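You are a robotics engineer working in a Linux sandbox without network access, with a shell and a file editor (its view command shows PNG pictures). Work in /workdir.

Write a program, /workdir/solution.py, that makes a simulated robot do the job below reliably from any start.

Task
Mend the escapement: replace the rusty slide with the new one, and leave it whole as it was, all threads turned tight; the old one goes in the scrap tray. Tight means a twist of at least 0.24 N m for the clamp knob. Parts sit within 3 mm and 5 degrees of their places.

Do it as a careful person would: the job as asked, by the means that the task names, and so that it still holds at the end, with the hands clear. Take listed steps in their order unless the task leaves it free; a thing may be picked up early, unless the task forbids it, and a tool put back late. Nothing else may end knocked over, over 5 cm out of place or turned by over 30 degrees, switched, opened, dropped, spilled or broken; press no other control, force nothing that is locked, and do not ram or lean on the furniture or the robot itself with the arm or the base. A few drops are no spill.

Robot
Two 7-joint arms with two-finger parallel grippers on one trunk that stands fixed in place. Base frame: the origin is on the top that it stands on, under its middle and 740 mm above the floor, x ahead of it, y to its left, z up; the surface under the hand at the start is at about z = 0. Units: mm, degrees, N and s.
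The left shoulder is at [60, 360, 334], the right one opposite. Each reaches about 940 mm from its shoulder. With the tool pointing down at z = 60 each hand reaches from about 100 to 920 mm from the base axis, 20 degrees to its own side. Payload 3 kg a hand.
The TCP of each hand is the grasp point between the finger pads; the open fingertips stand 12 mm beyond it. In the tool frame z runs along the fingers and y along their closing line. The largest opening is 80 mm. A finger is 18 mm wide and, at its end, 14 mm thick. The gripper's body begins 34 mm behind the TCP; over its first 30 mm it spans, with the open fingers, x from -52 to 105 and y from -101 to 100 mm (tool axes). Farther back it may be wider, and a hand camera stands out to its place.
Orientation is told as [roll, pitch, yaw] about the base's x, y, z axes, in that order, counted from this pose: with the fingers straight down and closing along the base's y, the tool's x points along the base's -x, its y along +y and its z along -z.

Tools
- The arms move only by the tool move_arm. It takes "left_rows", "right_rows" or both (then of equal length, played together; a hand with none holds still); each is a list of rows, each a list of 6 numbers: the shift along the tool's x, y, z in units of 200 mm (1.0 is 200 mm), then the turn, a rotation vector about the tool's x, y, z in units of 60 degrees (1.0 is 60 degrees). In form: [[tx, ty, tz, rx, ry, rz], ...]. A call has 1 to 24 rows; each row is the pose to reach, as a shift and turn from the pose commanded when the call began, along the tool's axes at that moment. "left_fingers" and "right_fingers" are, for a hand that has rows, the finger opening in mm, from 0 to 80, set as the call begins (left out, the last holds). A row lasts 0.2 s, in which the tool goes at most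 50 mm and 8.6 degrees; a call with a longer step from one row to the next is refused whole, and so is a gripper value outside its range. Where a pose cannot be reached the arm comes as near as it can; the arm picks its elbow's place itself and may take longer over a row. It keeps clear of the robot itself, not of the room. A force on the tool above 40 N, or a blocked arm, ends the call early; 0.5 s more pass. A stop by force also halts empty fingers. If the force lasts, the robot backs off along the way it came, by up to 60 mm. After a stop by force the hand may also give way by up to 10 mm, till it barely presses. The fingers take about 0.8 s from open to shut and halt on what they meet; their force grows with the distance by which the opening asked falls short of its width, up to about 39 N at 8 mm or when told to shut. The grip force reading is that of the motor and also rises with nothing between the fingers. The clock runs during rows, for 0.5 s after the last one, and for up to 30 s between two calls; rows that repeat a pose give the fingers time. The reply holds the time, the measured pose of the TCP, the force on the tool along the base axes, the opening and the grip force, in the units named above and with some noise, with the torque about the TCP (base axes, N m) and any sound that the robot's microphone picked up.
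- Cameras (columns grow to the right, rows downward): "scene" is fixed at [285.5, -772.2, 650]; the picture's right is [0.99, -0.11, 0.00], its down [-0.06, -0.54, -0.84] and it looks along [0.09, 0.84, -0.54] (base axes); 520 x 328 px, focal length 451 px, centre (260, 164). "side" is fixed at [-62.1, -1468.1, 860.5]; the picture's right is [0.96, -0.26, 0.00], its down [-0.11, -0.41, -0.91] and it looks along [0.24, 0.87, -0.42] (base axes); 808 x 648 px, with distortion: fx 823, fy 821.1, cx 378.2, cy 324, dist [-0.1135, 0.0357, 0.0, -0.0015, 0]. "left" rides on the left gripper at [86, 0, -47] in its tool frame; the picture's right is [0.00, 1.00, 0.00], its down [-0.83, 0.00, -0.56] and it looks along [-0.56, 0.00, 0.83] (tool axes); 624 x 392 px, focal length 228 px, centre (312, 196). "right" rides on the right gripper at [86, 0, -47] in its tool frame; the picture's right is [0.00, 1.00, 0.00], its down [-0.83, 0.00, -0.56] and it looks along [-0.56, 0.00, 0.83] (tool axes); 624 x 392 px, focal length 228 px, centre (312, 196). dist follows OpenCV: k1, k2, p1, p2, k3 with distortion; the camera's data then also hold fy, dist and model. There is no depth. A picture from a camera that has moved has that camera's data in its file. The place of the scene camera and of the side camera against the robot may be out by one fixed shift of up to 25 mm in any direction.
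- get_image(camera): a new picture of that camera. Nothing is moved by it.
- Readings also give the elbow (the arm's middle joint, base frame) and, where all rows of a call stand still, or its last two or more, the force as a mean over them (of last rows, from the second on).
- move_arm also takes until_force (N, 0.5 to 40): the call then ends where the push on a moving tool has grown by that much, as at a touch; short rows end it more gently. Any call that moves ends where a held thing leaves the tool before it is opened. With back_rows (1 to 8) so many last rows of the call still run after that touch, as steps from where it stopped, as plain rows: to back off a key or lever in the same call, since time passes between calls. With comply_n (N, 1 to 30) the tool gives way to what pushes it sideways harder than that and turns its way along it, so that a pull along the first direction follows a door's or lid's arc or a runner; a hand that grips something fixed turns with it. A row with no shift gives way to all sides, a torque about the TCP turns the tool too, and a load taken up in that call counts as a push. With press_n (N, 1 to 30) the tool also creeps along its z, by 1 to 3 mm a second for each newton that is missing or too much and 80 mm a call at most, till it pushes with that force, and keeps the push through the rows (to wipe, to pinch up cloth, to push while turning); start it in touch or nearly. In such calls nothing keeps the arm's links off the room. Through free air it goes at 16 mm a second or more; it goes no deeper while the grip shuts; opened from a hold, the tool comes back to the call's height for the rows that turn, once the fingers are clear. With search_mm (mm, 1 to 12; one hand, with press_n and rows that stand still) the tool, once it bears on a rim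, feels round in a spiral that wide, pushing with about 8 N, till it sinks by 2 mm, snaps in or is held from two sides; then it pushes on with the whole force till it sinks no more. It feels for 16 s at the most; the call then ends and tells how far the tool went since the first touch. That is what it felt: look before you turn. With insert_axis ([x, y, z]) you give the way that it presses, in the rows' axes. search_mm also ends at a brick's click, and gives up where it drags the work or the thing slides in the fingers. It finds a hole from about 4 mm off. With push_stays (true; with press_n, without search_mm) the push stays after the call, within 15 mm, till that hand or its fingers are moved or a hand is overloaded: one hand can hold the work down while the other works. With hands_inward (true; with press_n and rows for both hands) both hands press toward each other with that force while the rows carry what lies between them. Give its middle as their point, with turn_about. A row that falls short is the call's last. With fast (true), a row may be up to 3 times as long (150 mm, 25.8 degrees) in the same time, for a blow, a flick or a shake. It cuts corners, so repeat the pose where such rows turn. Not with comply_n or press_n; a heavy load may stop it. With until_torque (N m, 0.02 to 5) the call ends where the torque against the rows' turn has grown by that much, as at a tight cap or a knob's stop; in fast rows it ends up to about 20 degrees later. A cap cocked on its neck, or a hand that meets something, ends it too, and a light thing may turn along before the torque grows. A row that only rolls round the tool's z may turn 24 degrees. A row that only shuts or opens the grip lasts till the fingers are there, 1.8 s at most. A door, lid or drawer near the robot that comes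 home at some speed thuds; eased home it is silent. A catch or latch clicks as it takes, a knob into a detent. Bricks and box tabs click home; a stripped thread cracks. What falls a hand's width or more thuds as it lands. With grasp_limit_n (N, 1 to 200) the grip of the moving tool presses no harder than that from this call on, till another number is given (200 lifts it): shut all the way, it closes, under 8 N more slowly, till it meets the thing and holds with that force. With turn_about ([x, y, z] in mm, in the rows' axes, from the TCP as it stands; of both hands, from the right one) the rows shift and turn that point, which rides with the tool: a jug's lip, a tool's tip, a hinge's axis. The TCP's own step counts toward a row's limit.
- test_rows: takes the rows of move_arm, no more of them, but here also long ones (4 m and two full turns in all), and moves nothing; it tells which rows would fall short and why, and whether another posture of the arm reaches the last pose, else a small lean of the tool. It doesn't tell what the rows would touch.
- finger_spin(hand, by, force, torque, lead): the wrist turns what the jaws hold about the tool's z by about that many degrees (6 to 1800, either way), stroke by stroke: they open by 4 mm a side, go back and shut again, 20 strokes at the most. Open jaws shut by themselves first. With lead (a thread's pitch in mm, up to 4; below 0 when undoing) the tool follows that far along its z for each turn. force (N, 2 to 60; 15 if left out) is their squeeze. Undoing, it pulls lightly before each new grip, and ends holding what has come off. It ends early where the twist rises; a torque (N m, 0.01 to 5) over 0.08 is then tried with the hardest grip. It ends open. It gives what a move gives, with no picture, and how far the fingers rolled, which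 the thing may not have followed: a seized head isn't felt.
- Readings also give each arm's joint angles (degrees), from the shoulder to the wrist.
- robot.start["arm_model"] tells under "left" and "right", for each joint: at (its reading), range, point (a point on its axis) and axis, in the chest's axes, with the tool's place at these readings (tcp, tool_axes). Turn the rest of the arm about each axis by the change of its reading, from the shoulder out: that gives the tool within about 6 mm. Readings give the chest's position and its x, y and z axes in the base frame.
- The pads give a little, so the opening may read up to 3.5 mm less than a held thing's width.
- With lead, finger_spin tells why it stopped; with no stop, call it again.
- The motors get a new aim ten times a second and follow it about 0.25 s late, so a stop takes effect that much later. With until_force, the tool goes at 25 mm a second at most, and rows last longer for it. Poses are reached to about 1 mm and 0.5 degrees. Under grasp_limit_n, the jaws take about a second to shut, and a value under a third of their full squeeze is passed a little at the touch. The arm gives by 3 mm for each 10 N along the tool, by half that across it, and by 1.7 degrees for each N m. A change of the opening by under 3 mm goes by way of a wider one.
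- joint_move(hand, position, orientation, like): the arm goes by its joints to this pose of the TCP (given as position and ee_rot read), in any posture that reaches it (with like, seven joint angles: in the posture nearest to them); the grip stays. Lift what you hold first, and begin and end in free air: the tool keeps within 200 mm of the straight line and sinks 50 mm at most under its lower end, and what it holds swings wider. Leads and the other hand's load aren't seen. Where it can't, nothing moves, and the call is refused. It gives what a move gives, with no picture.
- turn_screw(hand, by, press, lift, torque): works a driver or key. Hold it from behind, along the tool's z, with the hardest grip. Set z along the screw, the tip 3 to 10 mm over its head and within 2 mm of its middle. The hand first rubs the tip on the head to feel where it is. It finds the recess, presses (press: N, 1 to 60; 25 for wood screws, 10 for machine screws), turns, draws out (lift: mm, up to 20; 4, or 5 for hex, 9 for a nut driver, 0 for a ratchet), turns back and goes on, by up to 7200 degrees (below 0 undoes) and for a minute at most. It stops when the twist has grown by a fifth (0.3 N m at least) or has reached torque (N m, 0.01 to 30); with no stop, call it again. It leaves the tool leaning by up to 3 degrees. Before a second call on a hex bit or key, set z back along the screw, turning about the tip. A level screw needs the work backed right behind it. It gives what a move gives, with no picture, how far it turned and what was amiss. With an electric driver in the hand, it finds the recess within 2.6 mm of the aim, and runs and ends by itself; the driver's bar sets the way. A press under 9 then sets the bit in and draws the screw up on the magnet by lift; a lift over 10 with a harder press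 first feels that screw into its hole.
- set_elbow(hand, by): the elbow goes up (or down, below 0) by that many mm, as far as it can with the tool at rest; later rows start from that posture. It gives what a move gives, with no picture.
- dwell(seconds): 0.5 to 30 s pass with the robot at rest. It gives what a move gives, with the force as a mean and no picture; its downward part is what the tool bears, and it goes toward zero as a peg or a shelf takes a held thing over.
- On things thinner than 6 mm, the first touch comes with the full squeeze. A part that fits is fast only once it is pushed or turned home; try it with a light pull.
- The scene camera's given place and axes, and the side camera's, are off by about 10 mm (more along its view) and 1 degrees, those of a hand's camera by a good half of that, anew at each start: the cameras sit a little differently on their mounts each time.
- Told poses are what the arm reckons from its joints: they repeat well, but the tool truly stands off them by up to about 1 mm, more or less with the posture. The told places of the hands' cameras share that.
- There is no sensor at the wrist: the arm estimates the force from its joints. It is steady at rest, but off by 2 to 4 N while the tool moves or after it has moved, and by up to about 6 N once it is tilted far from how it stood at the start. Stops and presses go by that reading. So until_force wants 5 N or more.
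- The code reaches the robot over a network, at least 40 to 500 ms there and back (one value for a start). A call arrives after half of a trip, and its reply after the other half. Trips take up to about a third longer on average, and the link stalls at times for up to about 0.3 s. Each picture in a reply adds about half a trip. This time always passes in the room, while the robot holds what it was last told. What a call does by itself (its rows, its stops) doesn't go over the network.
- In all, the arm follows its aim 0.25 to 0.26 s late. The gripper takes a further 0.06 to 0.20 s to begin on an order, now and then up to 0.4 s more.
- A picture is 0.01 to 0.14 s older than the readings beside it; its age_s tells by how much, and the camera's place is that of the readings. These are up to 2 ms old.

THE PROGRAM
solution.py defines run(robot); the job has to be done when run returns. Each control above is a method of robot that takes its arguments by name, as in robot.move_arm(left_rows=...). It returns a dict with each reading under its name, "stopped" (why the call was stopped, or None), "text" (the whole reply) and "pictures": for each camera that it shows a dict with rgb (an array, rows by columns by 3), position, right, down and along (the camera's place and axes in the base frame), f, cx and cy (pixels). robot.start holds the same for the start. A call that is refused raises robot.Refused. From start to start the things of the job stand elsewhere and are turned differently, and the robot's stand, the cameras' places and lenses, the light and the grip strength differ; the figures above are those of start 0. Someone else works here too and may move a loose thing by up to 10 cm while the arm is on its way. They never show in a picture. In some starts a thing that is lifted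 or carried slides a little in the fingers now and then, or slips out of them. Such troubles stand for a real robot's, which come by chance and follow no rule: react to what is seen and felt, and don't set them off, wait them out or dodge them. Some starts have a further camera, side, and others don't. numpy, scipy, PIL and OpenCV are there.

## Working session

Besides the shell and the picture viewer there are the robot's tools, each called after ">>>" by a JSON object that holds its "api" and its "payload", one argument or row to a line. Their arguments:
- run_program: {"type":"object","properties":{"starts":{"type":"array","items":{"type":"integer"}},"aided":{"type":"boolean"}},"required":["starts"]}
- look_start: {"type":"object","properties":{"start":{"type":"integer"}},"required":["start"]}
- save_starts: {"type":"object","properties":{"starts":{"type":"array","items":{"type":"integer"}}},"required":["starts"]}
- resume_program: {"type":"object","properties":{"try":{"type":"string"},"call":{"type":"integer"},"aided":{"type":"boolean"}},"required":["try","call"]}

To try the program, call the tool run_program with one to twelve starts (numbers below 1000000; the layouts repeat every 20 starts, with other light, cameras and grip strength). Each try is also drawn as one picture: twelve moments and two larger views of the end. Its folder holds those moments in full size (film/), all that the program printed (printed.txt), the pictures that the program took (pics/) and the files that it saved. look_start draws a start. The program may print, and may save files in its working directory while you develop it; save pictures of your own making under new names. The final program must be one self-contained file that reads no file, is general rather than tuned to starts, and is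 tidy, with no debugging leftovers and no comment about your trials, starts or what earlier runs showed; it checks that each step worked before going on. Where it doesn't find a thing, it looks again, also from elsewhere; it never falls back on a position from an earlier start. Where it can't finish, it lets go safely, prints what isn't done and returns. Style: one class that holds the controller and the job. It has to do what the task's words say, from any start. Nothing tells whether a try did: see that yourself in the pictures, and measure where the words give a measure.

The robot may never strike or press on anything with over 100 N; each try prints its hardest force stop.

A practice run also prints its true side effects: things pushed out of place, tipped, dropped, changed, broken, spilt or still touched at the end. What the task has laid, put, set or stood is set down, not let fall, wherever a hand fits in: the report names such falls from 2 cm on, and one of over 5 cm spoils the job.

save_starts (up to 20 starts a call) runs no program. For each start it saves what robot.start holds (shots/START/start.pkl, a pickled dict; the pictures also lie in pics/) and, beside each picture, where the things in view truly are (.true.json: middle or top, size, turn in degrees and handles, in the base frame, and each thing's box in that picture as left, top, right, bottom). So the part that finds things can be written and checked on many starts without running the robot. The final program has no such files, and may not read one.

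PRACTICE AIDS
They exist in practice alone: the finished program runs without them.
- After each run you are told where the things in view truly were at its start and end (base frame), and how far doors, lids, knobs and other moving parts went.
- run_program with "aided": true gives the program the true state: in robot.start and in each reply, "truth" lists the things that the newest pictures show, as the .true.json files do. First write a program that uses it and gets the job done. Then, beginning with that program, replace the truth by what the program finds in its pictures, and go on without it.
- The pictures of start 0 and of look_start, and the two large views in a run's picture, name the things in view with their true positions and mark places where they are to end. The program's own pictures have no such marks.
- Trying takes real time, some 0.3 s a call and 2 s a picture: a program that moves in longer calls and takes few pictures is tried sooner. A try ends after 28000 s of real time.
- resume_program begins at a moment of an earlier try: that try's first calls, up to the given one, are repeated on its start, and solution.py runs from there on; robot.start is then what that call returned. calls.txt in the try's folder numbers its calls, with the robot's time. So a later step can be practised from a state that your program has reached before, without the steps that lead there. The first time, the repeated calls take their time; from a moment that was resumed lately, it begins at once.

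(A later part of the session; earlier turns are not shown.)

>>> {"api": "run_program", "payload": {
  "starts": [13,16,17,18,19,45,47,48],
  "aided": true
}}

```text
start 13: the program ran to its end; ended at 515 s after 315 calls; force stops 0; side effects: none; picture: runs/027_start13/film.png
truly, at the start (base frame, mm): new slide middle [184.0, -173.0, 10.0], turned 70.0 degrees; cover plate middle [340.0, -20.0, 68.0], turned -90.0 degrees; clamp knob middle [340.0, -20.0, 87.0], turned -90.0 degrees; scrap tray top [310.0, 260.0, 4.0], turned -90.0 degrees; leaflet middle [536.0, 328.0, 133.0], turned -73.0 degrees; scrap tray middle [310.0, 260.0, 15.0], turned -90.0 degrees
truly, at the end (base frame, mm): new slide middle [340.0, -20.0, 52.0], turned -90.0 degrees; cover plate middle [340.0, -20.0, 68.0], turned -90.0 degrees; clamp knob middle [340.0, -20.0, 87.0], turned 3.0 degrees; scrap tray top [310.0, 260.0, 4.0], turned -90.0 degrees; scrap tray middle [310.0, 260.0, 15.0], turned -90.0 degrees; leaflet middle [536.0, 328.0, 133.0], turned -73.0 degrees
The escapement is mended.
t 514.9 calls 315

start 16: the program ran to its end; ended at 543 s after 309 calls; force stops 0; side effects: none; picture: runs/027_start16/film.png
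truly, at the start (base frame, mm): new slide middle [417.0, -81.0, 10.0], turned -63.0 degrees; cover plate middle [290.0, -120.0, 68.0], turned -90.0 degrees; clamp knob middle [290.0, -120.0, 87.0], turned -90.0 degrees; scrap tray top [260.0, 160.0, 4.0], turned -90.0 degrees; leaflet middle [483.0, 236.0, 133.0], turned -92.0 degrees
truly, at the end (base frame, mm): new slide middle [290.0, -120.0, 52.0], turned -90.0 degrees; cover plate middle [290.0, -119.0, 68.0], turned -90.0 degrees; clamp knob middle [290.0, -120.0, 87.0], turned 126.0 degrees; rusty slide middle [261.0, 160.0, 14.0], turned -150.0 degrees; scrap tray top [260.0, 160.0, 4.0], turned -90.0 degrees; scrap tray middle [260.0, 160.0, 15.0], turned -90.0 degrees
The escapement is mended.
t 543.1 calls 309

start 17: the program ran to its end; ended at 583 s after 307 calls; force stops 0; side effects: none; picture: runs/027_start17/film.png
truly, at the start (base frame, mm): new slide middle [355.0, -215.0, 10.0], turned -85.0 degrees; cover plate middle [240.0, -70.0, 68.0], turned -90.0 degrees; clamp knob middle [240.0, -70.0, 87.0], turned -90.0 degrees; rusty slide middle [240.0, -70.0, 52.0], turned -90.0 degrees; scrap tray top [210.0, 210.0, 4.0], turned -90.0 degrees; leaflet middle [482.0, 126.0, 133.0], turned -82.0 degrees
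truly, at the end (base frame, mm): new slide middle [240.0, -70.0, 52.0], turned -90.0 degrees; cover plate middle [239.0, -69.0, 68.0], turned -90.0 degrees; clamp knob middle [240.0, -70.0, 87.0], turned 2.0 degrees; rusty slide middle [209.0, 210.0, 14.0], turned -29.0 degrees; scrap tray top [210.0, 210.0, 4.0], turned -90.0 degrees; leaflet middle [482.0, 126.0, 133.0], turned -82.0 degrees; scrap tray middle [210.0, 210.0, 15.0], turned -90.0 degrees
The escapement is mended.
t 583.2 calls 307

start 18: the program ran to its end; ended at 596 s after 345 calls; force stops 0; side effects: none; picture: runs/027_start18/film.png
truly, at the start (base frame, mm): new slide middle [533.0, -27.0, 10.0], turned -96.0 degrees; cover plate middle [340.0, -20.0, 68.0], turned -90.0 degrees; clamp knob middle [340.0, -20.0, 87.0], turned -90.0 degrees; scrap tray top [310.0, 260.0, 4.0], turned -90.0 degrees; leaflet middle [541.0, 253.0, 133.0], turned -86.0 degrees; scrap tray middle [310.0, 260.0, 15.0], turned -90.0 degrees
truly, at the end (base frame, mm): new slide middle [340.0, -20.0, 52.0], turned -90.0 degrees; cover plate middle [340.0, -20.0, 68.0], turned -90.0 degrees; clamp knob middle [340.0, -20.0, 87.0], turned 9.0 degrees; rusty slide middle [310.0, 260.0, 14.0], turned -150.0 degrees; scrap tray top [310.0, 260.0, 4.0], turned -90.0 degrees; leaflet middle [541.0, 253.0, 133.0], turned -86.0 degrees; scrap tray middle [310.0, 260.0, 15.0], turned -90.0 degrees
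260 the rusty slide is not between the fingers
The escapement is mended.
t 596.2 calls 345

start 19: the program ran to its end; ended at 557 s after 350 calls; force stops 0; side effects: none; picture: runs/027_start19/film.png
truly, at the start (base frame, mm): new slide middle [136.0, -97.0, 10.0], turned 22.0 degrees; cover plate middle [290.0, -20.0, 68.0], turned -90.0 degrees; clamp knob middle [290.0, -20.0, 87.0], turned -90.0 degrees; scrap tray top [260.0, 260.0, 4.0], turned -90.0 degrees; leaflet middle [507.0, 389.0, 133.0], turned -86.0 degrees; scrap tray middle [260.0, 260.0, 15.0], turned -90.0 degrees
truly, at the end (base frame, mm): new slide middle [290.0, -21.0, 52.0], turned -90.0 degrees; cover plate middle [290.0, -20.0, 68.0], turned -90.0 degrees; clamp knob middle [290.0, -20.0, 87.0], turned 4.0 degrees; scrap tray top [260.0, 260.0, 4.0], turned -90.0 degrees; scrap tray middle [260.0, 260.0, 15.0], turned -90.0 degrees
260 the new slide has moved
The escapement is mended.
t 556.6 calls 350

start 45: the program ran to its end; ended at 634 s after 397 calls; force stops 0; side effects: none; picture: runs/027_start45/film.png
truly, at the start (base frame, mm): new slide middle [299.0, -251.0, 10.0], turned -170.0 degrees; cover plate middle [340.0, -120.0, 68.0], turned -90.0 degrees; clamp knob middle [340.0, -120.0, 87.0], turned -90.0 degrees; scrap tray top [310.0, 160.0, 4.0], turned -90.0 degrees; leaflet middle [575.0, 288.0, 133.0], turned -84.0 degrees
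truly, at the end (base frame, mm): new slide middle [340.0, -120.0, 52.0], turned -90.0 degrees; cover plate middle [341.0, -119.0, 68.0], turned -90.0 degrees; clamp knob middle [340.0, -120.0, 87.0], turned 7.0 degrees; scrap tray top [310.0, 160.0, 4.0], turned -90.0 degrees; scrap tray middle [310.0, 160.0, 15.0], turned -90.0 degrees
324 the cover plate is not where it was
The escapement is mended.
t 633.9 calls 397

start 47: the program ran to its end; ended at 638 s after 368 calls; force stops 0; side effects: none; picture: runs/027_start47/film.png
truly, at the start (base frame, mm): new slide middle [266.0, -273.0, 10.0], turned -148.0 degrees; cover plate middle [290.0, -120.0, 68.0], turned -90.0 degrees; clamp knob middle [290.0, -120.0, 87.0], turned -90.0 degrees; rusty slide middle [290.0, -120.0, 52.0], turned -90.0 degrees; scrap tray top [260.0, 160.0, 4.0], turned -90.0 degrees; leaflet middle [561.0, 135.0, 133.0], turned -102.0 degrees; scrap tray middle [260.0, 160.0, 15.0], turned -90.0 degrees
truly, at the end (base frame, mm): cover plate middle [290.0, -120.0, 68.0], turned -90.0 degrees; clamp knob middle [290.0, -120.0, 87.0], turned 128.0 degrees; rusty slide middle [259.0, 161.0, 14.0], turned -30.0 degrees; scrap tray top [260.0, 160.0, 4.0], turned -90.0 degrees; scrap tray middle [260.0, 160.0, 15.0], turned -90.0 degrees; leaflet middle [561.0, 135.0, 133.0], turned -102.0 degrees
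347 the right hand did not arrive (stopped in row 15 (right hand): the held thing left the tool; the commanded pose is now the measured one)
396 the cover plate is not between the fingers
The escapement is mended.
t 637.7 calls 368

start 48: the program ran to its end; ended at 760 s after 427 calls; force stops 0; side effects: none; picture: runs/027_start48/film.png
truly, at the start (base frame, mm): new slide middle [433.0, -275.0, 10.0], turned 39.0 degrees; cover plate middle [340.0, -120.0, 68.0], turned -90.0 degrees; clamp knob middle [340.0, -120.0, 87.0], turned -90.0 degrees; scrap tray top [310.0, 160.0, 4.0], turned -90.0 degrees; leaflet middle [591.0, 163.0, 133.0], turned -94.0 degrees; scrap tray middle [310.0, 160.0, 15.0], turned -90.0 degrees
truly, at the end (base frame, mm): new slide middle [340.0, -120.0, 52.0], turned -89.0 degrees; cover plate middle [340.0, -119.0, 68.0], turned -90.0 degrees; clamp knob middle [340.0, -120.0, 87.0], turned 126.0 degrees; rusty slide middle [311.0, 160.0, 14.0], turned -150.0 degrees; scrap tray top [310.0, 160.0, 4.0], turned -90.0 degrees; scrap tray middle [310.0, 160.0, 15.0], turned -90.0 degrees; leaflet middle [591.0, 163.0, 133.0], turned -94.0 degrees
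327 the right hand did not arrive (stopped in row 11 (right hand): the held thing left the tool; the commanded pose is now the measured one)
428 the clamp knob has moved
434 the clamp knob has moved
440 the left hand did not arrive (out of reach)
504 the clamp knob was hemmed in
The escapement is mended.
t 760.1 calls 427
```

```bash
cd /workdir; dev/S 027 48 300 760; echo; dev/S 027 47 330 640
```

```text
 309 < choose_grip {merit=49.09 hand=right goal=<540.7 -178.8 13.5|0.0 0.0 90.3 v> hold=<0.0 -0.0 -13.5|0.0 0.0 180.0> width=42
 324 > insert 63 
 327 #185 R 15 [401.4,-137.8,115.9] [-0.3,-0.2,90.1] F [0.6,-1.4,-0.6] Tz -0.03 op 0.0 30.0 j [31,2,2,155,0,22,-57] STOP r 11 (right hand): the held thing left the tool
 327 !! raised in travel ('the right hand did not arrive (r 11 (right hand): the held thing left the tool
 354 < LOCATED cover plate <474.5 -158.9 0.0|0.0 0.0 -89.7> TRUE [[474,-159,5.0],-90,0]
 354 < choose_grip {merit=-17.20 hand=right goal=<474.6 -181.8 15.9|-0.0 20.0 -89.7 v> hold=<-16.1 0.0 -22.7|0.0 -20.0 -0.0> width=42
 374 < carry_over <540.0 -180.0 0.0|0.0 0.0 -89.9>
 374 < hold True <-16.0 -0.0 -21.8|-0.3 -20.4 0.0>
 381 < choose_grip {merit=40.10 hand=right goal=<540.3 -179.7 13.5|0.0 0.0 70.3 v> hold=<0.0 -0.0 -13.5|0.0 0.0 180.0> width=42
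 401 > insert 63 
 405 < hold True <-1.5 -0.0 -12.7|0.1 0.1 179.8>
 424 < choose_grip {merit=45.78 hand=left goal=<329.7 -330.2 19.0|0.0 0.0 -59.7 v> hold=<0.0 0.0 -19.0|0.0 0.0 60.0> width=36
 428 !! raised in look_again ('the clamp knob has moved')
 430 < choose_grip {merit=32.49 hand=left goal=<342.9 -386.5 20.1|-10.0 0.0 -2.8 v> hold=<0.0 -0.0 -20.1|0.0 0.0 60.0> width=36
 434 !! raised in look_again ('the clamp knob has moved')
 440 !! raised in travel ('the left hand did not arrive (out of reach)')
 470 < LOCATED clamp knob <348.4 -407.4 0.0|0.0 0.0 119.7> TRUE [[348,-406,15.0],120,0]
 504 !! raised in pick_up ('the clamp knob was hemmed in')
 528 < LOCATED clamp knob <372.5 -406.6 0.0|0.0 0.0 60.0> TRUE [[372,-407,15.0],120,0]
 528 < choose_grip {merit=7.98 hand=right goal=<372.5 -406.6 19.0|0.0 0.0 0.0 v> hold=<0.0 0.0 -19.0|0.0 0.0 60.0> width=36
 552 < carry_over <390.0 -300.0 0.0|0.0 0.0 90.1>
 552 < hold True <0.6 -0.1 -19.0|-1.1 -0.2 59.6>
 569 < choose_grip {merit=46.55 hand=left goal=<390.7 -300.4 19.0|0.0 0.0 -30.2 v> hold=<-0.0 0.0 -19.0|0.0 0.0 180.0> width=36
 586 > insert 80.00 
 590 < hold True <1.4 0.0 -19.6|0.0 0.7 178.2>
 597 > finish 

 343 > insert 63 
 347 #192 R 19 [320.6,-162.8,121.2] [0,0,90.0] F [0,0.8,-1.6] Tz 0.17 op 0.0 31.2 j [76,-13,-46,168,-24,22,-36] STOP r 15 (right hand): the held thing left the tool
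 347 !! raised in travel ('the right hand did not arrive (r 15 (right hand): the held thing left the tool
 376 < LOCATED cover plate <362.7 -215.3 0.0|0.0 0.0 -81.7> TRUE [[363,-215,12.0],-82,20]
 376 < choose_grip {merit=23.06 hand=right goal=<362.7 -215.3 13.5|0.0 0.0 118.3 v> hold=<0.0 -0.0 -13.5|0.0 0.0 -180.0> width=42
 396 !! raised in pick_up ('the cover plate is not between the fingers')
 424 < LOCATED cover plate <348.7 -226.3 8.5|-2.2 7.4 -92.5> TRUE [[348,-227,13.0],-93,8]
 430 < choose_grip {merit=30.30 hand=left goal=<349.1 -229.9 21.5|-2.3 20.0 -93.0 v> hold=<1.1 0.0 -13.4|-0.0 -12.6 0.0> width=42
 450 > insert 63 
 453 < hold True <1.1 -0.3 -14.1|0.1 -12.4 0.1>
 463 < choose_grip {merit=50.36 hand=left goal=<450.2 -240.6 19.0|0.0 0.0 -120.1 v> hold=<-0.0 0.0 -19.0|0.0 0.0 120.0> width=36
 478 > insert 80.00 
 482 < hold True <1.5 -0.2 -19.7|-2.1 0.8 120.5>
 490 > finish 
```

View /workdir/runs/027_start48/film.png

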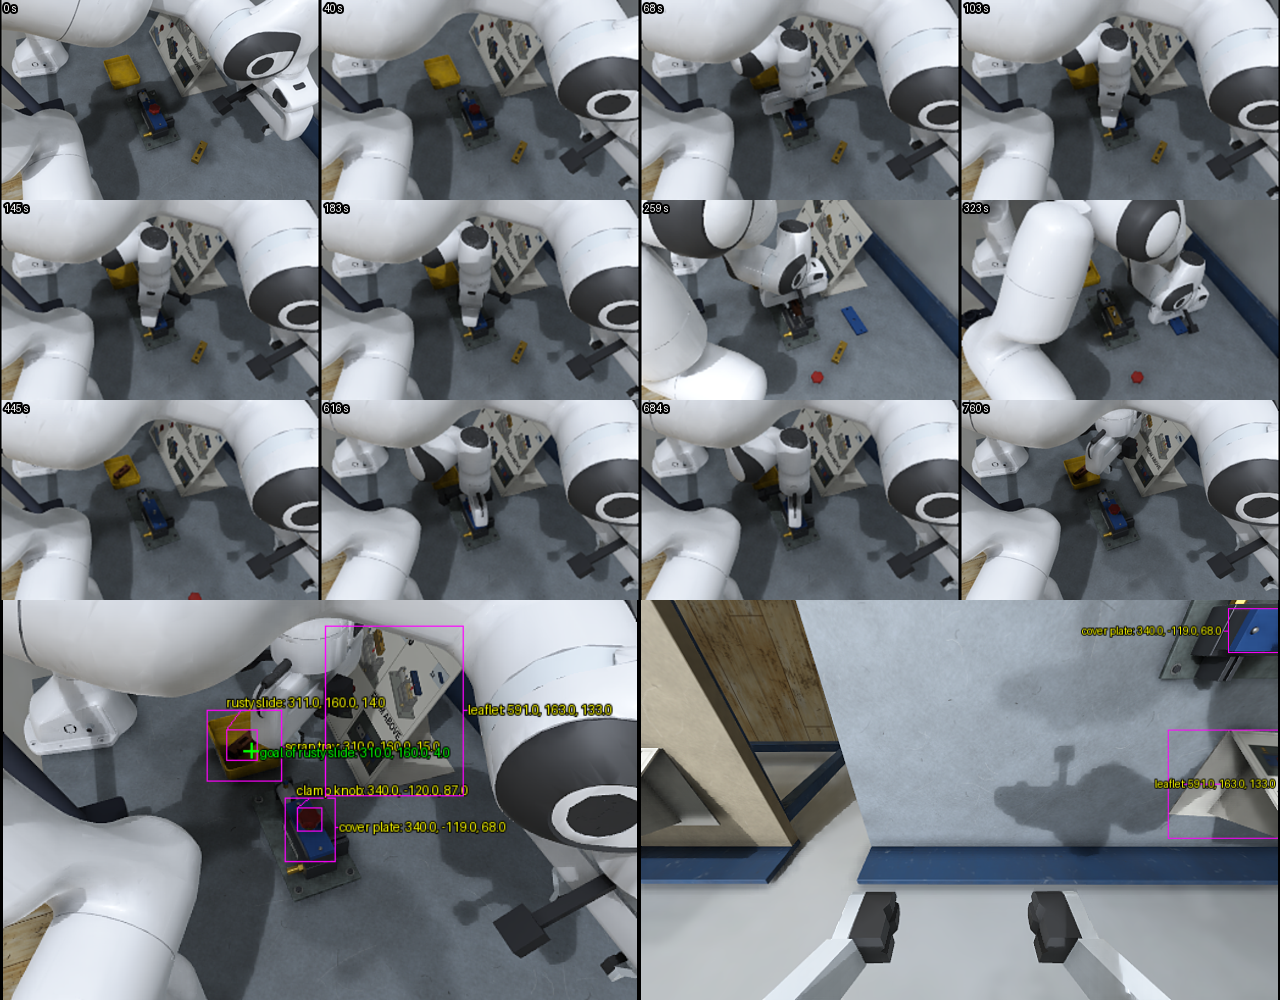

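```bash
cd /workdir; grep -n -e ' fit ' -e LOCATED runs/027_start47/log.txt | awk '$2+0>=360 && $2+0<=380' | sed 's/  */ /g' | cut -c1-220 | tail -12; W=230 dev/L 027 47 376 398
```

```text
513: 376 fit cover plate [view204,view207,view210] <367.0 -214.7 21.1|-45.0 0.0 98.1> -> [<361.5 -215.6 7.8|22.9 0.7 98.5>,0.99] 0.1s
514: 376 fit cover plate [view204,view207,view210] <363.9 -218.0 20.5|0.0 35.0 98.1> -> [<362.2 -215.5 4.2|6.2 0.6 98.5>,0.78] 0.1s
515: 376 fit cover plate [view204,view207,view210] <363.1 -212.4 20.5|0.0 -35.0 98.1> -> [<361.5 -215.6 7.8|23.0 0.7 98.4>,0.99] 0.1s
516: 376 fit cover plate [view204,view207,view210] <738.0 -150.9 1.9|0.0 0.0 153.4> -> [<726.8 -156.0 9.2|1.9 27.6 97.3>,0.05] 0.1s
517: 376 fit cover plate [view204,view207,view210] <735.8 -155.3 6.9|90.0 0.0 153.4> -> [<725.3 -122.5 -15.0|83.0 3.3 146.8>,0.05] 0.2s
518: 376 fit cover plate [view204,view207,view210] <742.5 -153.1 6.9|-153.4 90.0 0.0> -> [<765.6 -136.5 48.2|-1.5 59.0 178.7>,0.08] 0.2s
519: 376 fit cover plate [view204,view207,view210] <736.4 -154.0 3.3|45.0 0.0 153.4> -> [<747.0 -158.5 0.5|42.1 1.9 137.8>,0.04] 0.2s
520: 376 fit cover plate [view204,view207,view210] <739.6 -147.7 3.3|-45.0 -0.0 153.4> -> [<746.0 -154.4 6.7|-77.4 1.8 129.2>,0.05] 0.2s
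521: 376 fit cover plate [view204,view207,view210] <740.6 -152.1 2.8|0.0 35.0 153.4> -> [<770.1 -139.3 -22.0|-14.3 -27.7 -151.9>,0.28] 0.1s
522: 376 fit cover plate [view204,view207,view210] <735.4 -149.6 2.8|0.0 -35.0 153.4> -> [<725.8 -152.1 6.5|35.2 -2.1 93.2>,0.32] 0.1s
524: 376 fit cover plate [view204,view207,view210] <363.4 -215.2 7.4|0.0 0.0 -81.7> -> [<362.7 -215.3 4.7|0.0 0.0 -81.7>,0.85] 0.1s
525: 376 < LOCATED cover plate <362.7 -215.3 0.0|0.0 0.0 -81.7> TRUE [[363.0, -215.0, 12.0], -82.0, 20]
 376 #209 R 8 {f: 80.0} [377.9,-317.2,155.2] [-0.2,20.1,-45.0] F [-0.1,-3.7,0.0] Tz 0.02 op 79.8 0.0 j [4,-12,-2,160,19,47,32] 
 376 < close_views [view204,view207,view210]
 376 > spot cover plate [view204,view207,view210] [50,50,50,50,50..] {'grain': 0.7}
 376 < spot <361.5 -215.6 7.8|-23.0 -0.7 -81.6>
 376 < LOCATED cover plate <362.7 -215.3 0.0|0.0 0.0 -81.7> TRUE [[363,-215,12.0],-82,20]
 376 > fit_in cover plate 
 376 > pick_up cover plate 
 376 > choose_grip cover plate 
 376 > best_in_reach 6 
 376 #211 test right every row is in reach
 376 < best_in_reach {merit=23.06 hand=right goal=<362.7 -215.3 13.5|0.0 0.0 118.3 v> hold=<0.0 -0.0 -13.5|0.0 0.0 -180.0> width=42 opening=66.00}
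 376 < choose_grip {merit=23.06 hand=right goal=<362.7 -215.3 13.5|0.0 0.0 118.3 v> hold=<0.0 -0.0 -13.5|0.0 0.0 -180.0> width=42 opening=66.00}
 376 > travel right <362.7 -215.3 98.5|0.0 0.0 118.3 v> {'fingers': 66.0}
 384 #212 R 24 {f: 66.0} [362.7,-215,117.4] [-0.3,0,118.4] F [0.8,-4.1,-0.3] Tz 0.22 op 66.0 0.1 j [32,-8,-7,168,-3,19,-91] 
 386 #213 R 3 {f: 66.0} [362.6,-215.6,98.8] [-0.3,0,118.2] F [1.6,-1.5,-0.3] Tz -0.05 op 66.0 0.0 j [32,-3,-7,168,-2,15,-92] 
 386 > look_again right cover plate 
 386 > spot cover plate [view214] 
 386 < spot <361.6 -212.9 0.0|0.0 0.0 -82.0>
 391 #215 R 18 {'until_force': 10} [361.8,-213.1,41.6] [-0.3,0,118.2] F [0.4,-1.2,-0.1] Tz 0.09 op 66.0 0.1 j [30,12,-2,165,7,3,-97] 
 391 > look_again right cover plate 
 391 > spot cover plate [view216] 
 392 #217 R 2 [361.8,-213.3,39.9] [-0.1,0.3,118.5] F [1.2,-0.6,0.2] Tz -0.13 op 66.0 0.1 j [30,12,-3,165,6,3,-97] 
 395 #218 R 9 {'until_force': 10} [362.9,-213.1,13.3] [-0.1,0.2,118.5] F [-0.8,-1.6,-0.9] Tz -0.04 op 66.0 0.0 j [28,19,0,163,6,-2,-97] 
 396 #219 R 1 {gl: 200,f: 0.0} [363.4,-213.4,15.9] [-0.1,0.1,118.2] F [-0.4,-2.8,5.1] Tz -0.1 op 20.4 40.1 j [27,18,0,163,6,-2,-97] 
 396 !! raised in pick_up RuntimeError('the cover plate is not between the fingers')
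 396 > recover 
 396 > write_off 
 398 #220 R 1 {gl: 200,f: 56.0} [363.7,-212.8,16.6] [-0.2,-0.3,118.0] F [-1.1,-0.7,-0.6] Tz 0.07 op 55.8 0.1 j [26,18,2,163,6,-2,-97] 
```

```bash
cd /workdir; for f in runs/02[0-7]_start*/log.txt; do grep -B2 LOCATED $f | grep -v '^--' | sed 's/  */ /g' | awk -v f=$f '{print substr(f,6,11), $0}' | grep -A1 -B1 -e ' fit ' | grep -e LOCATED -e ' fit ' | tail -n 100 | sed 's/\[view.*->/->/' | cut -c1-170 ; done | head -150
```

```text
020_start5/  317 fit new slide -> [<297.1 -153.4 19.2|-14.3 -25.9 130.1>,0.07] 0.1s
020_start7/  338 fit new slide -> [<242.4 -137.8 21.5|-13.4 74.3 90.3 v>,0.20] 0.2s
021_start10  217 fit clamp knob -> [<492.7 -267.2 32.3|0.7 -0.0 160.2 v>,0.77] 0.2s
021_start10  217 < LOCATED clamp knob <492.7 -267.3 32.5|0.5 -0.1 160.4 v> TRUE [[491.0, -269.0, 15.0], -140.0, 180]
021_start10  248 fit clamp knob -> [<492.8 -267.2 32.7|0.3 -0.8 -140.2 v>,0.79] 0.1s
021_start10  248 < LOCATED clamp knob <492.8 -267.3 32.7|-0.3 0.8 39.8 v> TRUE [[491.0, -269.0, 15.0], -140.0, 180]
021_start10  278 fit clamp knob -> [<492.6 -267.2 32.5|-0.7 -0.9 -81.2 v>,0.77] 0.2s
021_start10  278 < LOCATED clamp knob <492.7 -267.5 32.9|0.9 0.3 98.9 v> TRUE [[491.0, -269.0, 15.0], -140.0, 180]
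021_start10  310 fit clamp knob -> [<492.7 -267.2 32.2|-0.7 -0.7 -80.2 v>,0.79] 0.1s
021_start10  310 < LOCATED clamp knob <492.6 -267.2 32.2|-0.5 -0.7 -80.1 v> TRUE [[491.0, -269.0, 15.0], -140.0, 180]
021_start10  341 fit clamp knob -> [<492.6 -267.3 32.6|0.9 -0.1 160.0 v>,0.77] 0.2s
021_start10  341 < LOCATED clamp knob <492.6 -267.4 32.8|0.8 -0.3 160.0 v> TRUE [[491.0, -269.0, 15.0], -140.0, 180]
021_start10  373 fit clamp knob -> [<492.6 -267.1 33.0|-0.7 0.4 -20.4 v>,0.78] 0.2s
021_start10  373 < LOCATED clamp knob <492.6 -267.1 32.9|-0.8 0.4 -20.4 v> TRUE [[491.0, -269.0, 15.0], -140.0, 180]
021_start10  405 fit clamp knob -> [<492.8 -267.1 32.3|-1.2 0.4 -20.3 v>,0.80] 0.2s
021_start10  405 < LOCATED clamp knob <492.8 -267.1 32.3|-1.2 0.4 -20.3 v> TRUE [[491.0, -269.0, 15.0], -140.0, 180]
021_start10  438 fit clamp knob -> [<492.8 -267.1 32.8|0.3 -0.9 -140.1 v>,0.78] 0.1s
021_start10  438 < LOCATED clamp knob <492.8 -267.2 32.8|-0.3 0.9 39.8 v> TRUE [[491.0, -269.0, 15.0], -140.0, 180]
021_start10  469 fit clamp knob -> [<492.8 -267.1 32.4|0.7 -0.1 160.1 v>,0.76] 0.1s
021_start10  469 < LOCATED clamp knob <492.8 -267.2 32.6|0.6 -0.1 160.2 v> TRUE [[491.0, -269.0, 15.0], -140.0, 180]
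021_start10  499 fit clamp knob -> [<492.7 -267.1 32.8|-0.8 0.4 -20.1 v>,0.80] 0.1s
021_start10  499 < LOCATED clamp knob <492.6 -267.1 32.8|-0.8 0.3 -20.0 v> TRUE [[491.0, -269.0, 15.0], -140.0, 180]
021_start10  528 fit clamp knob -> [<492.8 -267.0 32.4|1.2 0.1 159.9 v>,0.82] 0.2s
021_start10  528 < LOCATED clamp knob <492.8 -266.9 32.4|-1.3 -0.2 -20.1 v> TRUE [[491.0, -269.0, 15.0], -140.0, 180]
021_start10  560 fit clamp knob -> [<492.6 -267.1 32.6|-1.2 -0.1 -19.8 v>,0.80] 0.1s
021_start10  560 < LOCATED clamp knob <492.6 -267.1 32.6|-1.1 -0.1 -19.8 v> TRUE [[491.0, -269.0, 15.0], -140.0, 180]
021_start10  589 fit clamp knob -> [<492.8 -267.1 32.3|-1.1 0.4 -20.0 v>,0.81] 0.1s
021_start10  589 < LOCATED clamp knob <492.8 -267.1 32.3|-1.1 0.4 -20.0 v> TRUE [[491.0, -269.0, 15.0], -140.0, 180]
021_start10  618 fit clamp knob -> [<492.8 -267.1 32.3|-0.4 -0.9 -80.4 v>,0.78] 0.2s
021_start10  618 < LOCATED clamp knob <492.8 -267.4 32.9|0.5 0.3 99.9 v> TRUE [[491.0, -269.0, 15.0], -140.0, 180]
021_start10  649 fit clamp knob -> [<492.8 -267.1 32.6|-0.7 -0.8 -80.6 v>,0.78] 0.2s
021_start10  649 < LOCATED clamp knob <492.8 -267.2 32.8|0.8 0.5 99.4 v> TRUE [[491.0, -269.0, 15.0], -140.0, 180]
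021_start10  681 fit clamp knob -> [<492.7 -267.1 32.5|-1.0 0.4 -19.8 v>,0.81] 0.2s
021_start10  681 < LOCATED clamp knob <492.8 -267.1 32.5|-1.1 0.4 -19.9 v> TRUE [[491.0, -269.0, 15.0], -140.0, 180]
021_start10  715 fit clamp knob -> [<492.9 -267.1 32.4|-0.1 -0.9 -139.9 v>,0.72] 0.2s
021_start10  715 < LOCATED clamp knob <492.9 -267.1 32.4|-0.1 -0.9 -139.9 v> TRUE [[491.0, -269.0, 15.0], -140.0, 180]
021_start10  746 fit clamp knob -> [<492.7 -267.1 32.4|1.3 -0.3 159.9 v>,0.79] 0.3s
021_start10  746 < LOCATED clamp knob <492.3 -267.1 32.2|-0.9 -0.6 -20.0 v> TRUE [[491.0, -269.0, 15.0], -140.0, 180]
021_start10  778 fit clamp knob -> [<492.8 -267.2 32.1|-1.2 -0.4 -80.1 v>,0.73] 0.2s
021_start10  778 < LOCATED clamp knob <492.8 -267.1 32.0|-1.0 -0.6 -80.1 v> TRUE [[491.0, -269.0, 15.0], -140.0, 180]
021_start10  810 fit clamp knob -> [<492.8 -267.1 32.8|0.1 -1.2 -140.5 v>,0.79] 0.2s
022_start10  218 fit clamp knob -> [<492.5 -267.2 32.3|1.0 -0.1 159.9 v>,0.79] 0.2s
022_start10  218 < LOCATED clamp knob <492.5 -267.4 32.8|0.6 -0.3 159.8 v> TRUE [[491.0, -269.0, 15.0], -140.0, 180]
022_start10  296 fit clamp knob -> [<455.1 -230.3 41.9|-8.0 1.5 -43.4 v>,0.36] 0.3s
022_start10  296 < LOCATED clamp knob <464.6 -218.5 18.7|-89.7 11.8 -42.5 v> TRUE [[455.0, -230.0, 17.0], 136.0, 90]
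022_start10  349 fit clamp knob -> [<417.3 -197.9 45.5|15.8 -8.3 -121.2 v>,0.99] 0.3s
022_start10  349 < LOCATED clamp knob <423.1 -207.9 2.1|-10.3 6.6 59.7> TRUE [[422.0, -204.0, 15.0], 60.0, 0]
022_start10  448 fit rusty slide -> [<242.7 30.4 43.3|-10.2 -0.6 89.7>,0.76] 0.1s
022_start10  448 < LOCATED rusty slide <249.5 31.2 55.5|85.8 0.7 -90.4> TRUE [[240.0, 30.0, 52.0], -90.0, 0]
022_start10  466 fit rusty slide -> [<241.0 30.4 43.3|-5.1 -0.7 89.6>,0.79] 0.1s
022_start10  466 < LOCATED rusty slide <249.4 29.5 56.8|86.4 1.0 -90.4> TRUE [[240.0, 30.0, 52.0], -90.0, 0]
022_start10  485 fit rusty slide -> [<240.8 30.3 42.7|-4.2 -0.7 89.9>,0.79] 0.1s
022_start10  485 < LOCATED rusty slide seat TRUE [[240.0, 30.0, 52.0], -90.0, 0]
022_start10  573 fit new slide -> [<198.0 -3.0 17.4|2.2 -34.5 100.5>,0.08] 0.1s
022_start10  573 < LOCATED new slide <221.2 -146.7 12.6|87.2 0.8 -175.6> TRUE [[220.0, -138.0, 12.0], -176.0, 90]
022_start10  622 fit new slide -> [<271.9 -164.8 0.9|-16.8 2.0 177.4>,0.46] 0.2s
023_start7/  339 fit new slide -> [<301.0 -323.8 22.1|14.8 0.2 31.4 v>,0.71] 0.0s
023_start7/  339 < LOCATED new slide <301.0 -323.8 22.1|14.8 0.2 31.4 v> TRUE [[301.0, -323.0, 10.0], -149.0, 180]
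024_start7/  339 fit new slide -> [<300.8 -322.9 20.7|0.0 0.0 31.3 v>,0.58] 0.0s
024_start7/  339 < LOCATED new slide <301.0 -323.2 21.3|7.5 0.3 31.1 v> TRUE [[301.0, -323.0, 10.0], -149.0, 180]
024_start7/  389 fit new slide -> [<298.4 -321.8 20.8|0.0 0.0 27.1 v>,0.63] 0.0s
024_start7/  389 < LOCATED new slide <298.7 -322.1 21.3|7.7 0.3 27.0 v> TRUE [[298.0, -322.0, 10.0], -153.0, 180]
024_start7/  452 fit new slide -> [<571.0 -269.9 20.1|0.0 0.0 -179.5 v>,0.63] 0.0s
024_start7/  452 < LOCATED new slide <570.9 -269.0 20.9|12.8 0.2 -179.7 v> TRUE [[570.0, -270.0, 10.0], 1.0, 180]
024_start7/  530 fit new slide -> [<570.4 -291.2 -0.4|0.0 0.0 -175.4>,0.69] 0.0s
024_start7/  530 < LOCATED new slide <570.4 -291.2 0.0|0.0 0.0 -175.4> TRUE [[571.0, -291.0, 10.0], -175.0, 0]
024_start7/  582 fit new slide -> [<569.1 -289.8 -0.2|0.0 0.0 -174.1>,0.71] 0.0s
024_start7/  582 < LOCATED new slide <569.1 -289.8 0.0|0.0 0.0 -174.1> TRUE [[569.0, -290.0, 10.0], -174.0, 0]
025_start1/  271 fit cover plate -> [<420.5 -315.2 0.6|0.0 0.0 -89.9>,0.86] 0.0s
025_start1/  271 < LOCATED cover plate <420.5 -315.2 0.0|0.0 0.0 -89.9> TRUE [[420.0, -315.0, 5.0], -90.0, 0]
025_start1/  363 fit new slide -> [<253.0 -222.8 10.4|0.0 0.0 -105.0>,0.49] 0.1s
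025_start1/  363 < LOCATED new slide <251.4 -221.9 7.3|-9.8 8.1 -102.6> TRUE [[252.0, -223.0, 17.0], -103.0, 14]
025_start1/  476 fit clamp knob -> [<368.9 -179.2 1.5|0.0 0.0 75.0>,0.94] 0.1s
025_start1/  476 < LOCATED clamp knob <368.9 -179.2 0.0|0.0 0.0 75.0> TRUE [[369.0, -179.0, 15.0], 135.0, 0]
025_start12  297 fit rusty slide -> [<220.0 211.3 40.0|66.5 90.0 0.0>,0.42] 0.1s
025_start12  297 < LOCATED rusty slide <220.0 211.3 40.0|66.5 90.0 0.0> TRUE [[223.0, 205.0, 38.0], 53.0, 90]
025_start12  356 fit rusty slide -> [<262.5 212.7 1.1|0.0 0.0 26.1>,0.85] 0.0s
025_start12  356 < LOCATED rusty slide <262.5 212.7 0.0|0.0 0.0 26.1> TRUE [[263.0, 213.0, 10.0], -155.0, 180]
025_start12  385 fit rusty slide -> [<262.1 212.6 1.3|0.0 0.0 26.2>,0.85] 0.0s
025_start12  385 < LOCATED rusty slide <262.1 212.6 0.0|0.0 0.0 26.2> TRUE [[263.0, 213.0, 10.0], -155.0, 180]
025_start12  412 fit rusty slide -> [<262.3 212.7 1.7|-0.0 0.0 26.1>,0.82] 0.0s
025_start12  412 < LOCATED rusty slide <262.3 212.7 0.0|0.0 0.0 26.1> TRUE [[263.0, 213.0, 10.0], -155.0, 180]
025_start12  440 fit rusty slide -> [<262.4 212.8 1.4|-0.0 0.0 26.2>,0.84] 0.0s
025_start12  440 < LOCATED rusty slide <262.4 212.8 0.0|0.0 0.0 26.2> TRUE [[263.0, 213.0, 10.0], -155.0, 180]
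025_start12  468 fit rusty slide -> [<262.8 212.3 2.0|0.0 0.0 26.4>,0.64] 0.0s
025_start12  468 < LOCATED rusty slide <262.8 212.3 0.0|0.0 0.0 26.4> TRUE [[263.0, 213.0, 10.0], -155.0, 180]
025_start12  500 fit rusty slide -> [<262.2 212.8 1.3|-0.0 0.0 26.2>,0.85] 0.0s
025_start12  500 < LOCATED rusty slide <262.2 212.8 0.0|0.0 0.0 26.2> TRUE [[263.0, 213.0, 10.0], -155.0, 180]
025_start12  528 fit rusty slide -> [<262.4 212.7 1.1|0.0 0.0 26.1>,0.89] 0.0s
025_start12  528 < LOCATED rusty slide <262.4 212.7 0.0|0.0 0.0 26.1> TRUE [[263.0, 213.0, 10.0], -155.0, 180]
025_start12  557 fit rusty slide -> [<262.4 212.7 1.2|-0.0 0.0 26.2>,0.86] 0.0s
025_start12  557 < LOCATED rusty slide <262.4 212.7 0.0|0.0 0.0 26.2> TRUE [[263.0, 213.0, 10.0], -155.0, 180]
025_start12  586 fit rusty slide -> [<262.3 212.7 1.5|0.0 0.0 26.1>,0.85] 0.0s
025_start12  586 < LOCATED rusty slide <262.3 212.7 0.0|0.0 0.0 26.1> TRUE [[263.0, 213.0, 10.0], -155.0, 180]
025_start12  614 fit rusty slide -> [<262.7 212.1 1.9|0.0 0.0 26.3>,0.67] 0.0s
025_start12  614 < LOCATED rusty slide <262.7 212.1 0.0|0.0 0.0 26.3> TRUE [[263.0, 213.0, 10.0], -155.0, 180]
025_start12  646 fit rusty slide -> [<262.3 212.8 1.5|-0.0 0.0 26.1>,0.84] 0.0s
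025_start12  646 < LOCATED rusty slide <262.3 212.8 0.0|0.0 0.0 26.1> TRUE [[263.0, 213.0, 10.0], -155.0, 180]
025_start12  673 fit rusty slide -> [<262.5 212.6 0.9|-0.0 0.0 26.2>,0.82] 0.0s
025_start12  673 < LOCATED rusty slide <262.5 212.6 0.0|0.0 0.0 26.2> TRUE [[263.0, 213.0, 10.0], -155.0, 180]
025_start12  701 fit rusty slide -> [<262.6 212.8 1.7|0.0 0.0 26.2>,0.82] 0.1s
025_start12  701 < LOCATED rusty slide <262.6 212.8 0.0|0.0 0.0 26.2> TRUE [[263.0, 213.0, 10.0], -155.0, 180]
025_start12  729 fit rusty slide -> [<262.4 212.6 1.8|0.0 0.0 26.2>,0.81] 0.0s
025_start12  729 < LOCATED rusty slide <262.4 212.6 0.0|0.0 0.0 26.2> TRUE [[263.0, 213.0, 10.0], -155.0, 180]
025_start12  756 fit rusty slide -> [<262.7 212.1 1.8|0.0 0.0 26.1>,0.67] 0.1s
025_start12  756 < LOCATED rusty slide <262.7 212.1 0.0|0.0 0.0 26.1> TRUE [[263.0, 213.0, 10.0], -155.0, 180]
025_start12  788 fit rusty slide -> [<262.4 212.7 1.4|0.0 0.0 26.1>,0.82] 0.0s
025_start12  788 < LOCATED rusty slide <262.4 212.7 0.0|0.0 0.0 26.1> TRUE [[263.0, 213.0, 10.0], -155.0, 180]
025_start12  816 fit rusty slide -> [<262.4 212.8 1.2|0.0 0.0 26.2>,0.83] 0.0s
025_start12  816 < LOCATED rusty slide <262.4 212.8 0.0|0.0 0.0 26.2> TRUE [[263.0, 213.0, 10.0], -155.0, 180]
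025_start2/  212 fit clamp knob -> [<330.4 -270.3 0.2|-0.0 0.0 15.9>,0.96] 0.1s
025_start2/  212 < LOCATED clamp knob <330.4 -270.3 0.0|0.0 0.0 15.9> TRUE [[330.0, -270.0, 15.0], 76.0, 0]
025_start2/  322 fit new slide -> [<460.0 -186.7 1.3|0.0 0.0 31.0>,0.55] 0.0s
025_start2/  322 < LOCATED new slide <460.0 -186.7 0.0|0.0 0.0 31.0> TRUE [[460.0, -187.0, 10.0], 31.0, 0]
025_start3/  262 fit rusty slide -> [<184.2 77.5 12.3|-90.0 0.0 110.7 v>,0.87] 0.0s
025_start3/  262 < LOCATED rusty slide <184.2 77.5 12.3|-90.0 0.0 110.7 v> TRUE [[194.0, 81.0, 12.0], 111.0, 90]
025_start3/  310 fit rusty slide -> [<230.1 130.0 12.9|-90.0 0.0 129.5>,0.82] 0.0s
025_start3/  310 < LOCATED rusty slide <230.1 130.0 12.9|-90.0 0.0 129.5> TRUE [[222.0, 123.0, 12.0], 130.0, 90]
025_start3/  366 fit scrap tray -> [<310.1 260.1 0.0|0.0 0.0 90.0>,0.76] 0.0s
025_start3/  366 < LOCATED scrap tray <310.1 260.1 0.0|0.0 0.0 90.0> TRUE [[310.0, 260.0, 15.0], -90.0, 0]
025_start3/  387 fit rusty slide -> [<577.8 -83.2 13.4|90.0 0.0 -45.6>,0.73] 0.0s
025_start3/  387 < LOCATED rusty slide <577.8 -83.2 13.4|90.0 0.0 -45.6> TRUE [[571.0, -90.0, 12.0], -45.0, 90]
025_start3/  438 fit rusty slide -> [<313.3 251.6 17.0|-90.0 0.0 -151.0 v>,0.49] 0.1s
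025_start3/  438 < LOCATED rusty slide <312.9 252.2 16.4|-85.4 -1.2 28.9> TRUE [[309.0, 260.0, 16.0], 29.0, 90]
025_start3/  509 fit cover plate -> [<531.2 -197.2 1.3|0.0 0.0 -99.9>,0.84] 0.0s
025_start3/  509 < LOCATED cover plate <531.2 -197.2 0.0|0.0 0.0 -99.9> TRUE [[531.0, -197.0, 5.0], -100.0, 0]
025_start4/  214 fit clamp knob -> [<309.0 -145.6 0.8|0.0 0.0 81.1>,1.04] 0.1s
025_start4/  214 < LOCATED clamp knob <309.0 -145.6 0.0|0.0 0.0 81.1> TRUE [[309.0, -145.0, 15.0], 81.0, 0]
025_start4/  330 fit new slide -> [<283.7 -203.9 0.7|0.0 0.0 157.8>,0.77] 0.1s
025_start4/  330 < LOCATED new slide <283.7 -203.9 0.0|0.0 0.0 157.8> TRUE [[284.0, -203.0, 10.0], 158.0, 0]
025_start6/  274 fit rusty slide -> [<259.6 183.4 19.1|-90.0 0.0 -143.5>,0.68] 0.1s
025_start6/  274 < LOCATED rusty slide <259.6 183.4 19.1|-90.0 0.0 -143.5> TRUE [[266.0, 175.0, 14.0], -144.0, 0]
025_start6/  310 fit rusty slide -> [<259.6 183.0 18.8|-90.0 0.0 36.9 v>,0.68] 0.1s
025_start6/  310 < LOCATED rusty slide <259.6 183.0 18.8|-90.0 0.0 36.9 v> TRUE [[266.0, 175.0, 14.0], -144.0, 0]
025_start6/  348 fit new slide -> [<522.7 -77.6 0.6|0.0 0.0 -108.5>,0.78] 0.0s
025_start6/  348 < LOCATED new slide <522.7 -77.6 0.0|0.0 0.0 -108.5> TRUE [[522.0, -78.0, 10.0], -109.0, 0]
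025_start6/  395 fit new slide -> [<522.4 -80.5 -0.0|0.0 0.0 -107.8>,0.71] 0.0s
025_start6/  395 < LOCATED new slide <522.4 -80.5 0.0|0.0 0.0 -107.8> TRUE [[522.0, -81.0, 10.0], -108.0, 0]
025_start6/  477 fit new slide -> [<343.9 -92.1 49.5|0.0 0.0 -81.9>,0.67] 0.0s
025_start6/  477 < LOCATED new slide <343.9 -92.1 49.5|0.0 0.0 -81.9> TRUE [[343.0, -93.0, 59.0], -82.0, 0]
025_start6/  604 fit clamp knob -> [<290.3 -70.5 80.8|0.0 0.0 149.2>,1.01] 0.1s
025_start6/  604 < LOCATED clamp knob seat TRUE [[290.0, -70.0, 94.0], -151.0, 0]
025_start6/  644 fit clamp knob -> [<290.2 -70.4 79.9|0.0 0.0 88.7>,1.01] 0.1s
025_start6/  644 < LOCATED clamp knob seat TRUE [[290.0, -70.0, 93.0], 29.0, 0]
025_start6/  683 fit clamp knob -> [<290.1 -70.4 79.1|0.0 0.0 88.5>,1.03] 0.1s
025_start6/  683 < LOCATED clamp knob seat TRUE [[290.0, -70.0, 93.0], -152.0, 0]
025_start9/  309 fit rusty slide -> [<439.5 36.3 1.0|0.0 0.0 -89.1>,0.71] 0.1s
025_start9/  309 < LOCATED rusty slide <439.5 36.3 0.0|0.0 0.0 -89.1> TRUE [[439.0, 36.0, 10.0], -89.0, 180]
025_start9/  348 fit rusty slide -> [<439.7 36.4 0.8|0.0 0.0 -89.8>,0.69] 0.0s
025_start9/  348 < LOCATED rusty slide <439.7 36.4 0.0|0.0 0.0 -89.8> TRUE [[439.0, 36.0, 10.0], -89.0, 180]
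```

```bash
cd /workdir; cat dev/R.py; cat dev/go.py; ls runs/027_start18/v*.pkl | tail -3; W=210 dev/L 027 18 555 600
```

```text
# R.py run_start view_no exp.py : solution.py that resumes with the state saved at that view (resume at call view_no-1)
import sys,pickle,base64,re
run,n,exp=sys.argv[1],int(sys.argv[2]),sys.argv[3]
d=pickle.load(open(f'/workdir/runs/{run}/v{n:03d}.pkl','rb')); d.pop('png')
s=int(run.split('start')[1].split('_')[0]); st=pickle.load(open(f'/workdir/shots/{s%20}/start.pkl','rb'))
d['start']={'arm_model':st['arm_model']}; d['n']=int(sys.argv[4]) if len(sys.argv)>4 else n-1
open('/workdir/solution.py','w').write(open('/workdir/dev/job.py').read()+open('/workdir/dev/wrap.py').read()+f"\nimport base64\n_STATE=_pk.loads(base64.b64decode({base64.b64encode(pickle.dumps(d))!r}))\n"+open(exp).read())
def _experiment(J, px):
    J.run()
runs/027_start18/v337.pkl
runs/027_start18/v343.pkl
runs/027_start18/v344.pkl
 556 #316 L 8 {'until_torque': 0.2} [339.9,-20.1,92.7] [0,0,146.0] F [5,-1,1.1] Tz 0.06 op 35.3 17.5 j [23,16,28,142,-18,24,-147] 
 558 #317 L 1 {gl: 200,f: 50.0} [339.1,-20.1,92.4] [0,-0.1,146.2] F [1.9,-0.9,2.1] Tz 0.12 op 50.5 0.1 j [23,16,28,142,-18,24,-147] 
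 558 > grip_knob 56.90 {'force': 20.0}
 560 #318 L 8 [339,-20.9,92.7] [-0.2,0.2,-33.0] F [1.7,-0.7,2.1] Tz 0.07 op 50.5 0.0 j [55,14,-2,143,2,23,20] 
 560 < see_knob [73.14,-3.32]
 562 #320 L 2 [339.3,-20.5,92.2] [-0.1,0.3,-34.0] F [0.9,-0.3,0.7] Tz -0.05 op 50.5 0.0 j [55,14,-1,142,1,23,19] 
 564 #321 L 1 {gl: 20,f: 0.0} [339.7,-19.9,92.1] [-0.1,0.3,-33.9] F [2.9,0.9,1.1] Tz 0.05 op 35.3 17.3 j [55,14,-2,143,1,23,19] 
 564 < grip_knob [73.14,56.68]
 566 #322 L 8 {'until_torque': 0.2} [339.7,-20,91.6] [-0.1,0,146.1] F [1.1,-0.7,2.2] Tz -0.04 op 35.3 17.6 j [23,17,28,142,-19,24,-147] 
 568 #323 L 1 {gl: 200,f: 50.0} [339.7,-20,91.5] [-0.1,-0.1,146.0] F [0.9,-0.6,2.1] Tz -0.08 op 50.5 0.0 j [23,17,28,142,-19,24,-147] 
 568 > grip_knob 56.68 {'force': 20.0}
 570 #324 L 8 [339.6,-20.1,91.6] [0,0.2,-33.6] F [0.8,1.3,1.2] Tz 0.08 op 50.5 0.0 j [56,14,-2,143,2,23,19] 
 570 < see_knob [72.55,-2.83]
 572 #326 L 2 [339.8,-20.1,91.5] [-0.1,0.2,-33.4] F [0.9,1.1,0.9] Tz 0.06 op 50.5 0.1 j [56,14,-2,143,2,23,19] 
 574 #327 L 1 {gl: 20,f: 0.0} [339.8,-20,91.5] [-0.1,0.2,-33.4] F [1.4,0.8,1.2] Tz 0.0 op 35.3 17.5 j [56,14,-2,143,2,23,19] 
 574 < grip_knob [72.55,57.17]
 575 #328 L 8 {'until_torque': 0.2} [339.8,-20.1,91.3] [0,0,-48.4] F [0.9,-1,1.5] Tz 0.19 op 35.0 18.0 j [52,14,1,143,-1,23,6] STOP r 2 (left hand): the torque grew by the amount asked; 
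 576 #329 L 1 {gl: 200,f: 50.0} [339.8,-20.1,91.3] [0,0,-48.4] F [0.6,-1.1,0.7] Tz 0.08 op 50.2 0.0 j [52,14,1,143,-1,23,6] 
 576 > grip_knob 57.17 {'force': 200.0}
 577 #330 L 1 [340,-20,91.2] [0,0,-33.1] F [1.2,-0.9,0.7] Tz 0.04 op 50.2 0.0 j [55,14,-1,143,1,23,20] 
 577 < see_knob [72.72,-10.13]
 579 #332 L 2 [340.1,-20.2,92.1] [0,0,-40.4] F [1.3,-0.8,2.5] Tz -0.02 op 50.2 0.1 j [54,14,0,143,0,23,13] 
 581 #333 L 1 {gl: 200,f: 0.0} [340.1,-20.2,92.0] [0,0,-40.4] F [1.2,-1,2.7] Tz -0.06 op 35.0 45.4 j [54,14,0,143,0,23,13] 
 581 < grip_knob [72.72,49.87]
 583 #334 L 24 {'until_torque': 0.45} [340,-20.2,92.0] [0,0,-50.3] F [1.2,1.1,2.7] Tz -0.04 op 35.0 44.8 j [52,14,2,143,-1,23,4] STOP r 4 (left hand): the torque grew by the amount asked; 
 584 #335 L 1 {gl: 200,f: 50.0} [340,-20.2,91.9] [0,0,-50.2] F [0.9,0.7,1.3] Tz -0.03 op 50.2 0.1 j [52,14,2,143,-1,23,4] 
 584 > grip_knob 49.87 {'force': 200.0}
 585 #336 L 1 [339,-20.2,91.8] [0,0,-40.4] F [0.9,-0.4,2.3] Tz 0.08 op 50.2 0.0 j [53,14,0,143,0,23,14] 
 585 < see_knob [72.65,40.16]
 587 #338 L 2 [339,-20.4,91.9] [0,-0.1,-50.2] F [2.1,-0.2,2.4] Tz 0.09 op 50.2 0.1 j [51,14,2,143,-1,23,4] 
 588 #339 L 1 {gl: 200,f: 0.0} [339.7,-19.8,91.8] [0,0,-50.1] F [1,0.9,3.6] Tz -0.22 op 35.0 45.2 j [51,14,2,143,-1,23,4] 
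 588 < grip_knob [72.65,40.16]
 590 #340 L 24 {'until_torque': 0.45} [339.7,-19.8,91.7] [0,0,-52.4] F [-0.3,1.5,3.3] Tz -0.33 op 35.0 45.1 j [51,14,3,143,-2,23,2] STOP r 3 (left hand): the torque grew by the amount asked; 
 591 #341 L 1 {gl: 200,f: 50.0} [339.7,-19.8,91.6] [0,-0.1,-51.7] F [1.5,0.8,1.0] Tz 0.21 op 50.2 0.1 j [51,14,2,143,-2,23,3] 
 592 #342 L 4 [339.6,-19.6,130.3] [0,-0.1,-51.7] F [2.3,-0.2,0.5] Tz -0.1 op 50.2 0.1 j [50,8,3,143,-1,28,3] 
 592 > check_seated left cover plate 
 592 > check_seated left clamp knob 
 592 > withdraw 
 596 #345 L 11 [339.4,-19.8,300.2] [0,-0.1,-51.7] F [2.1,-0.5,0.8] Tz 0.12 op 50.2 0.1 j [49,-11,4,136,1,55,1] 
```

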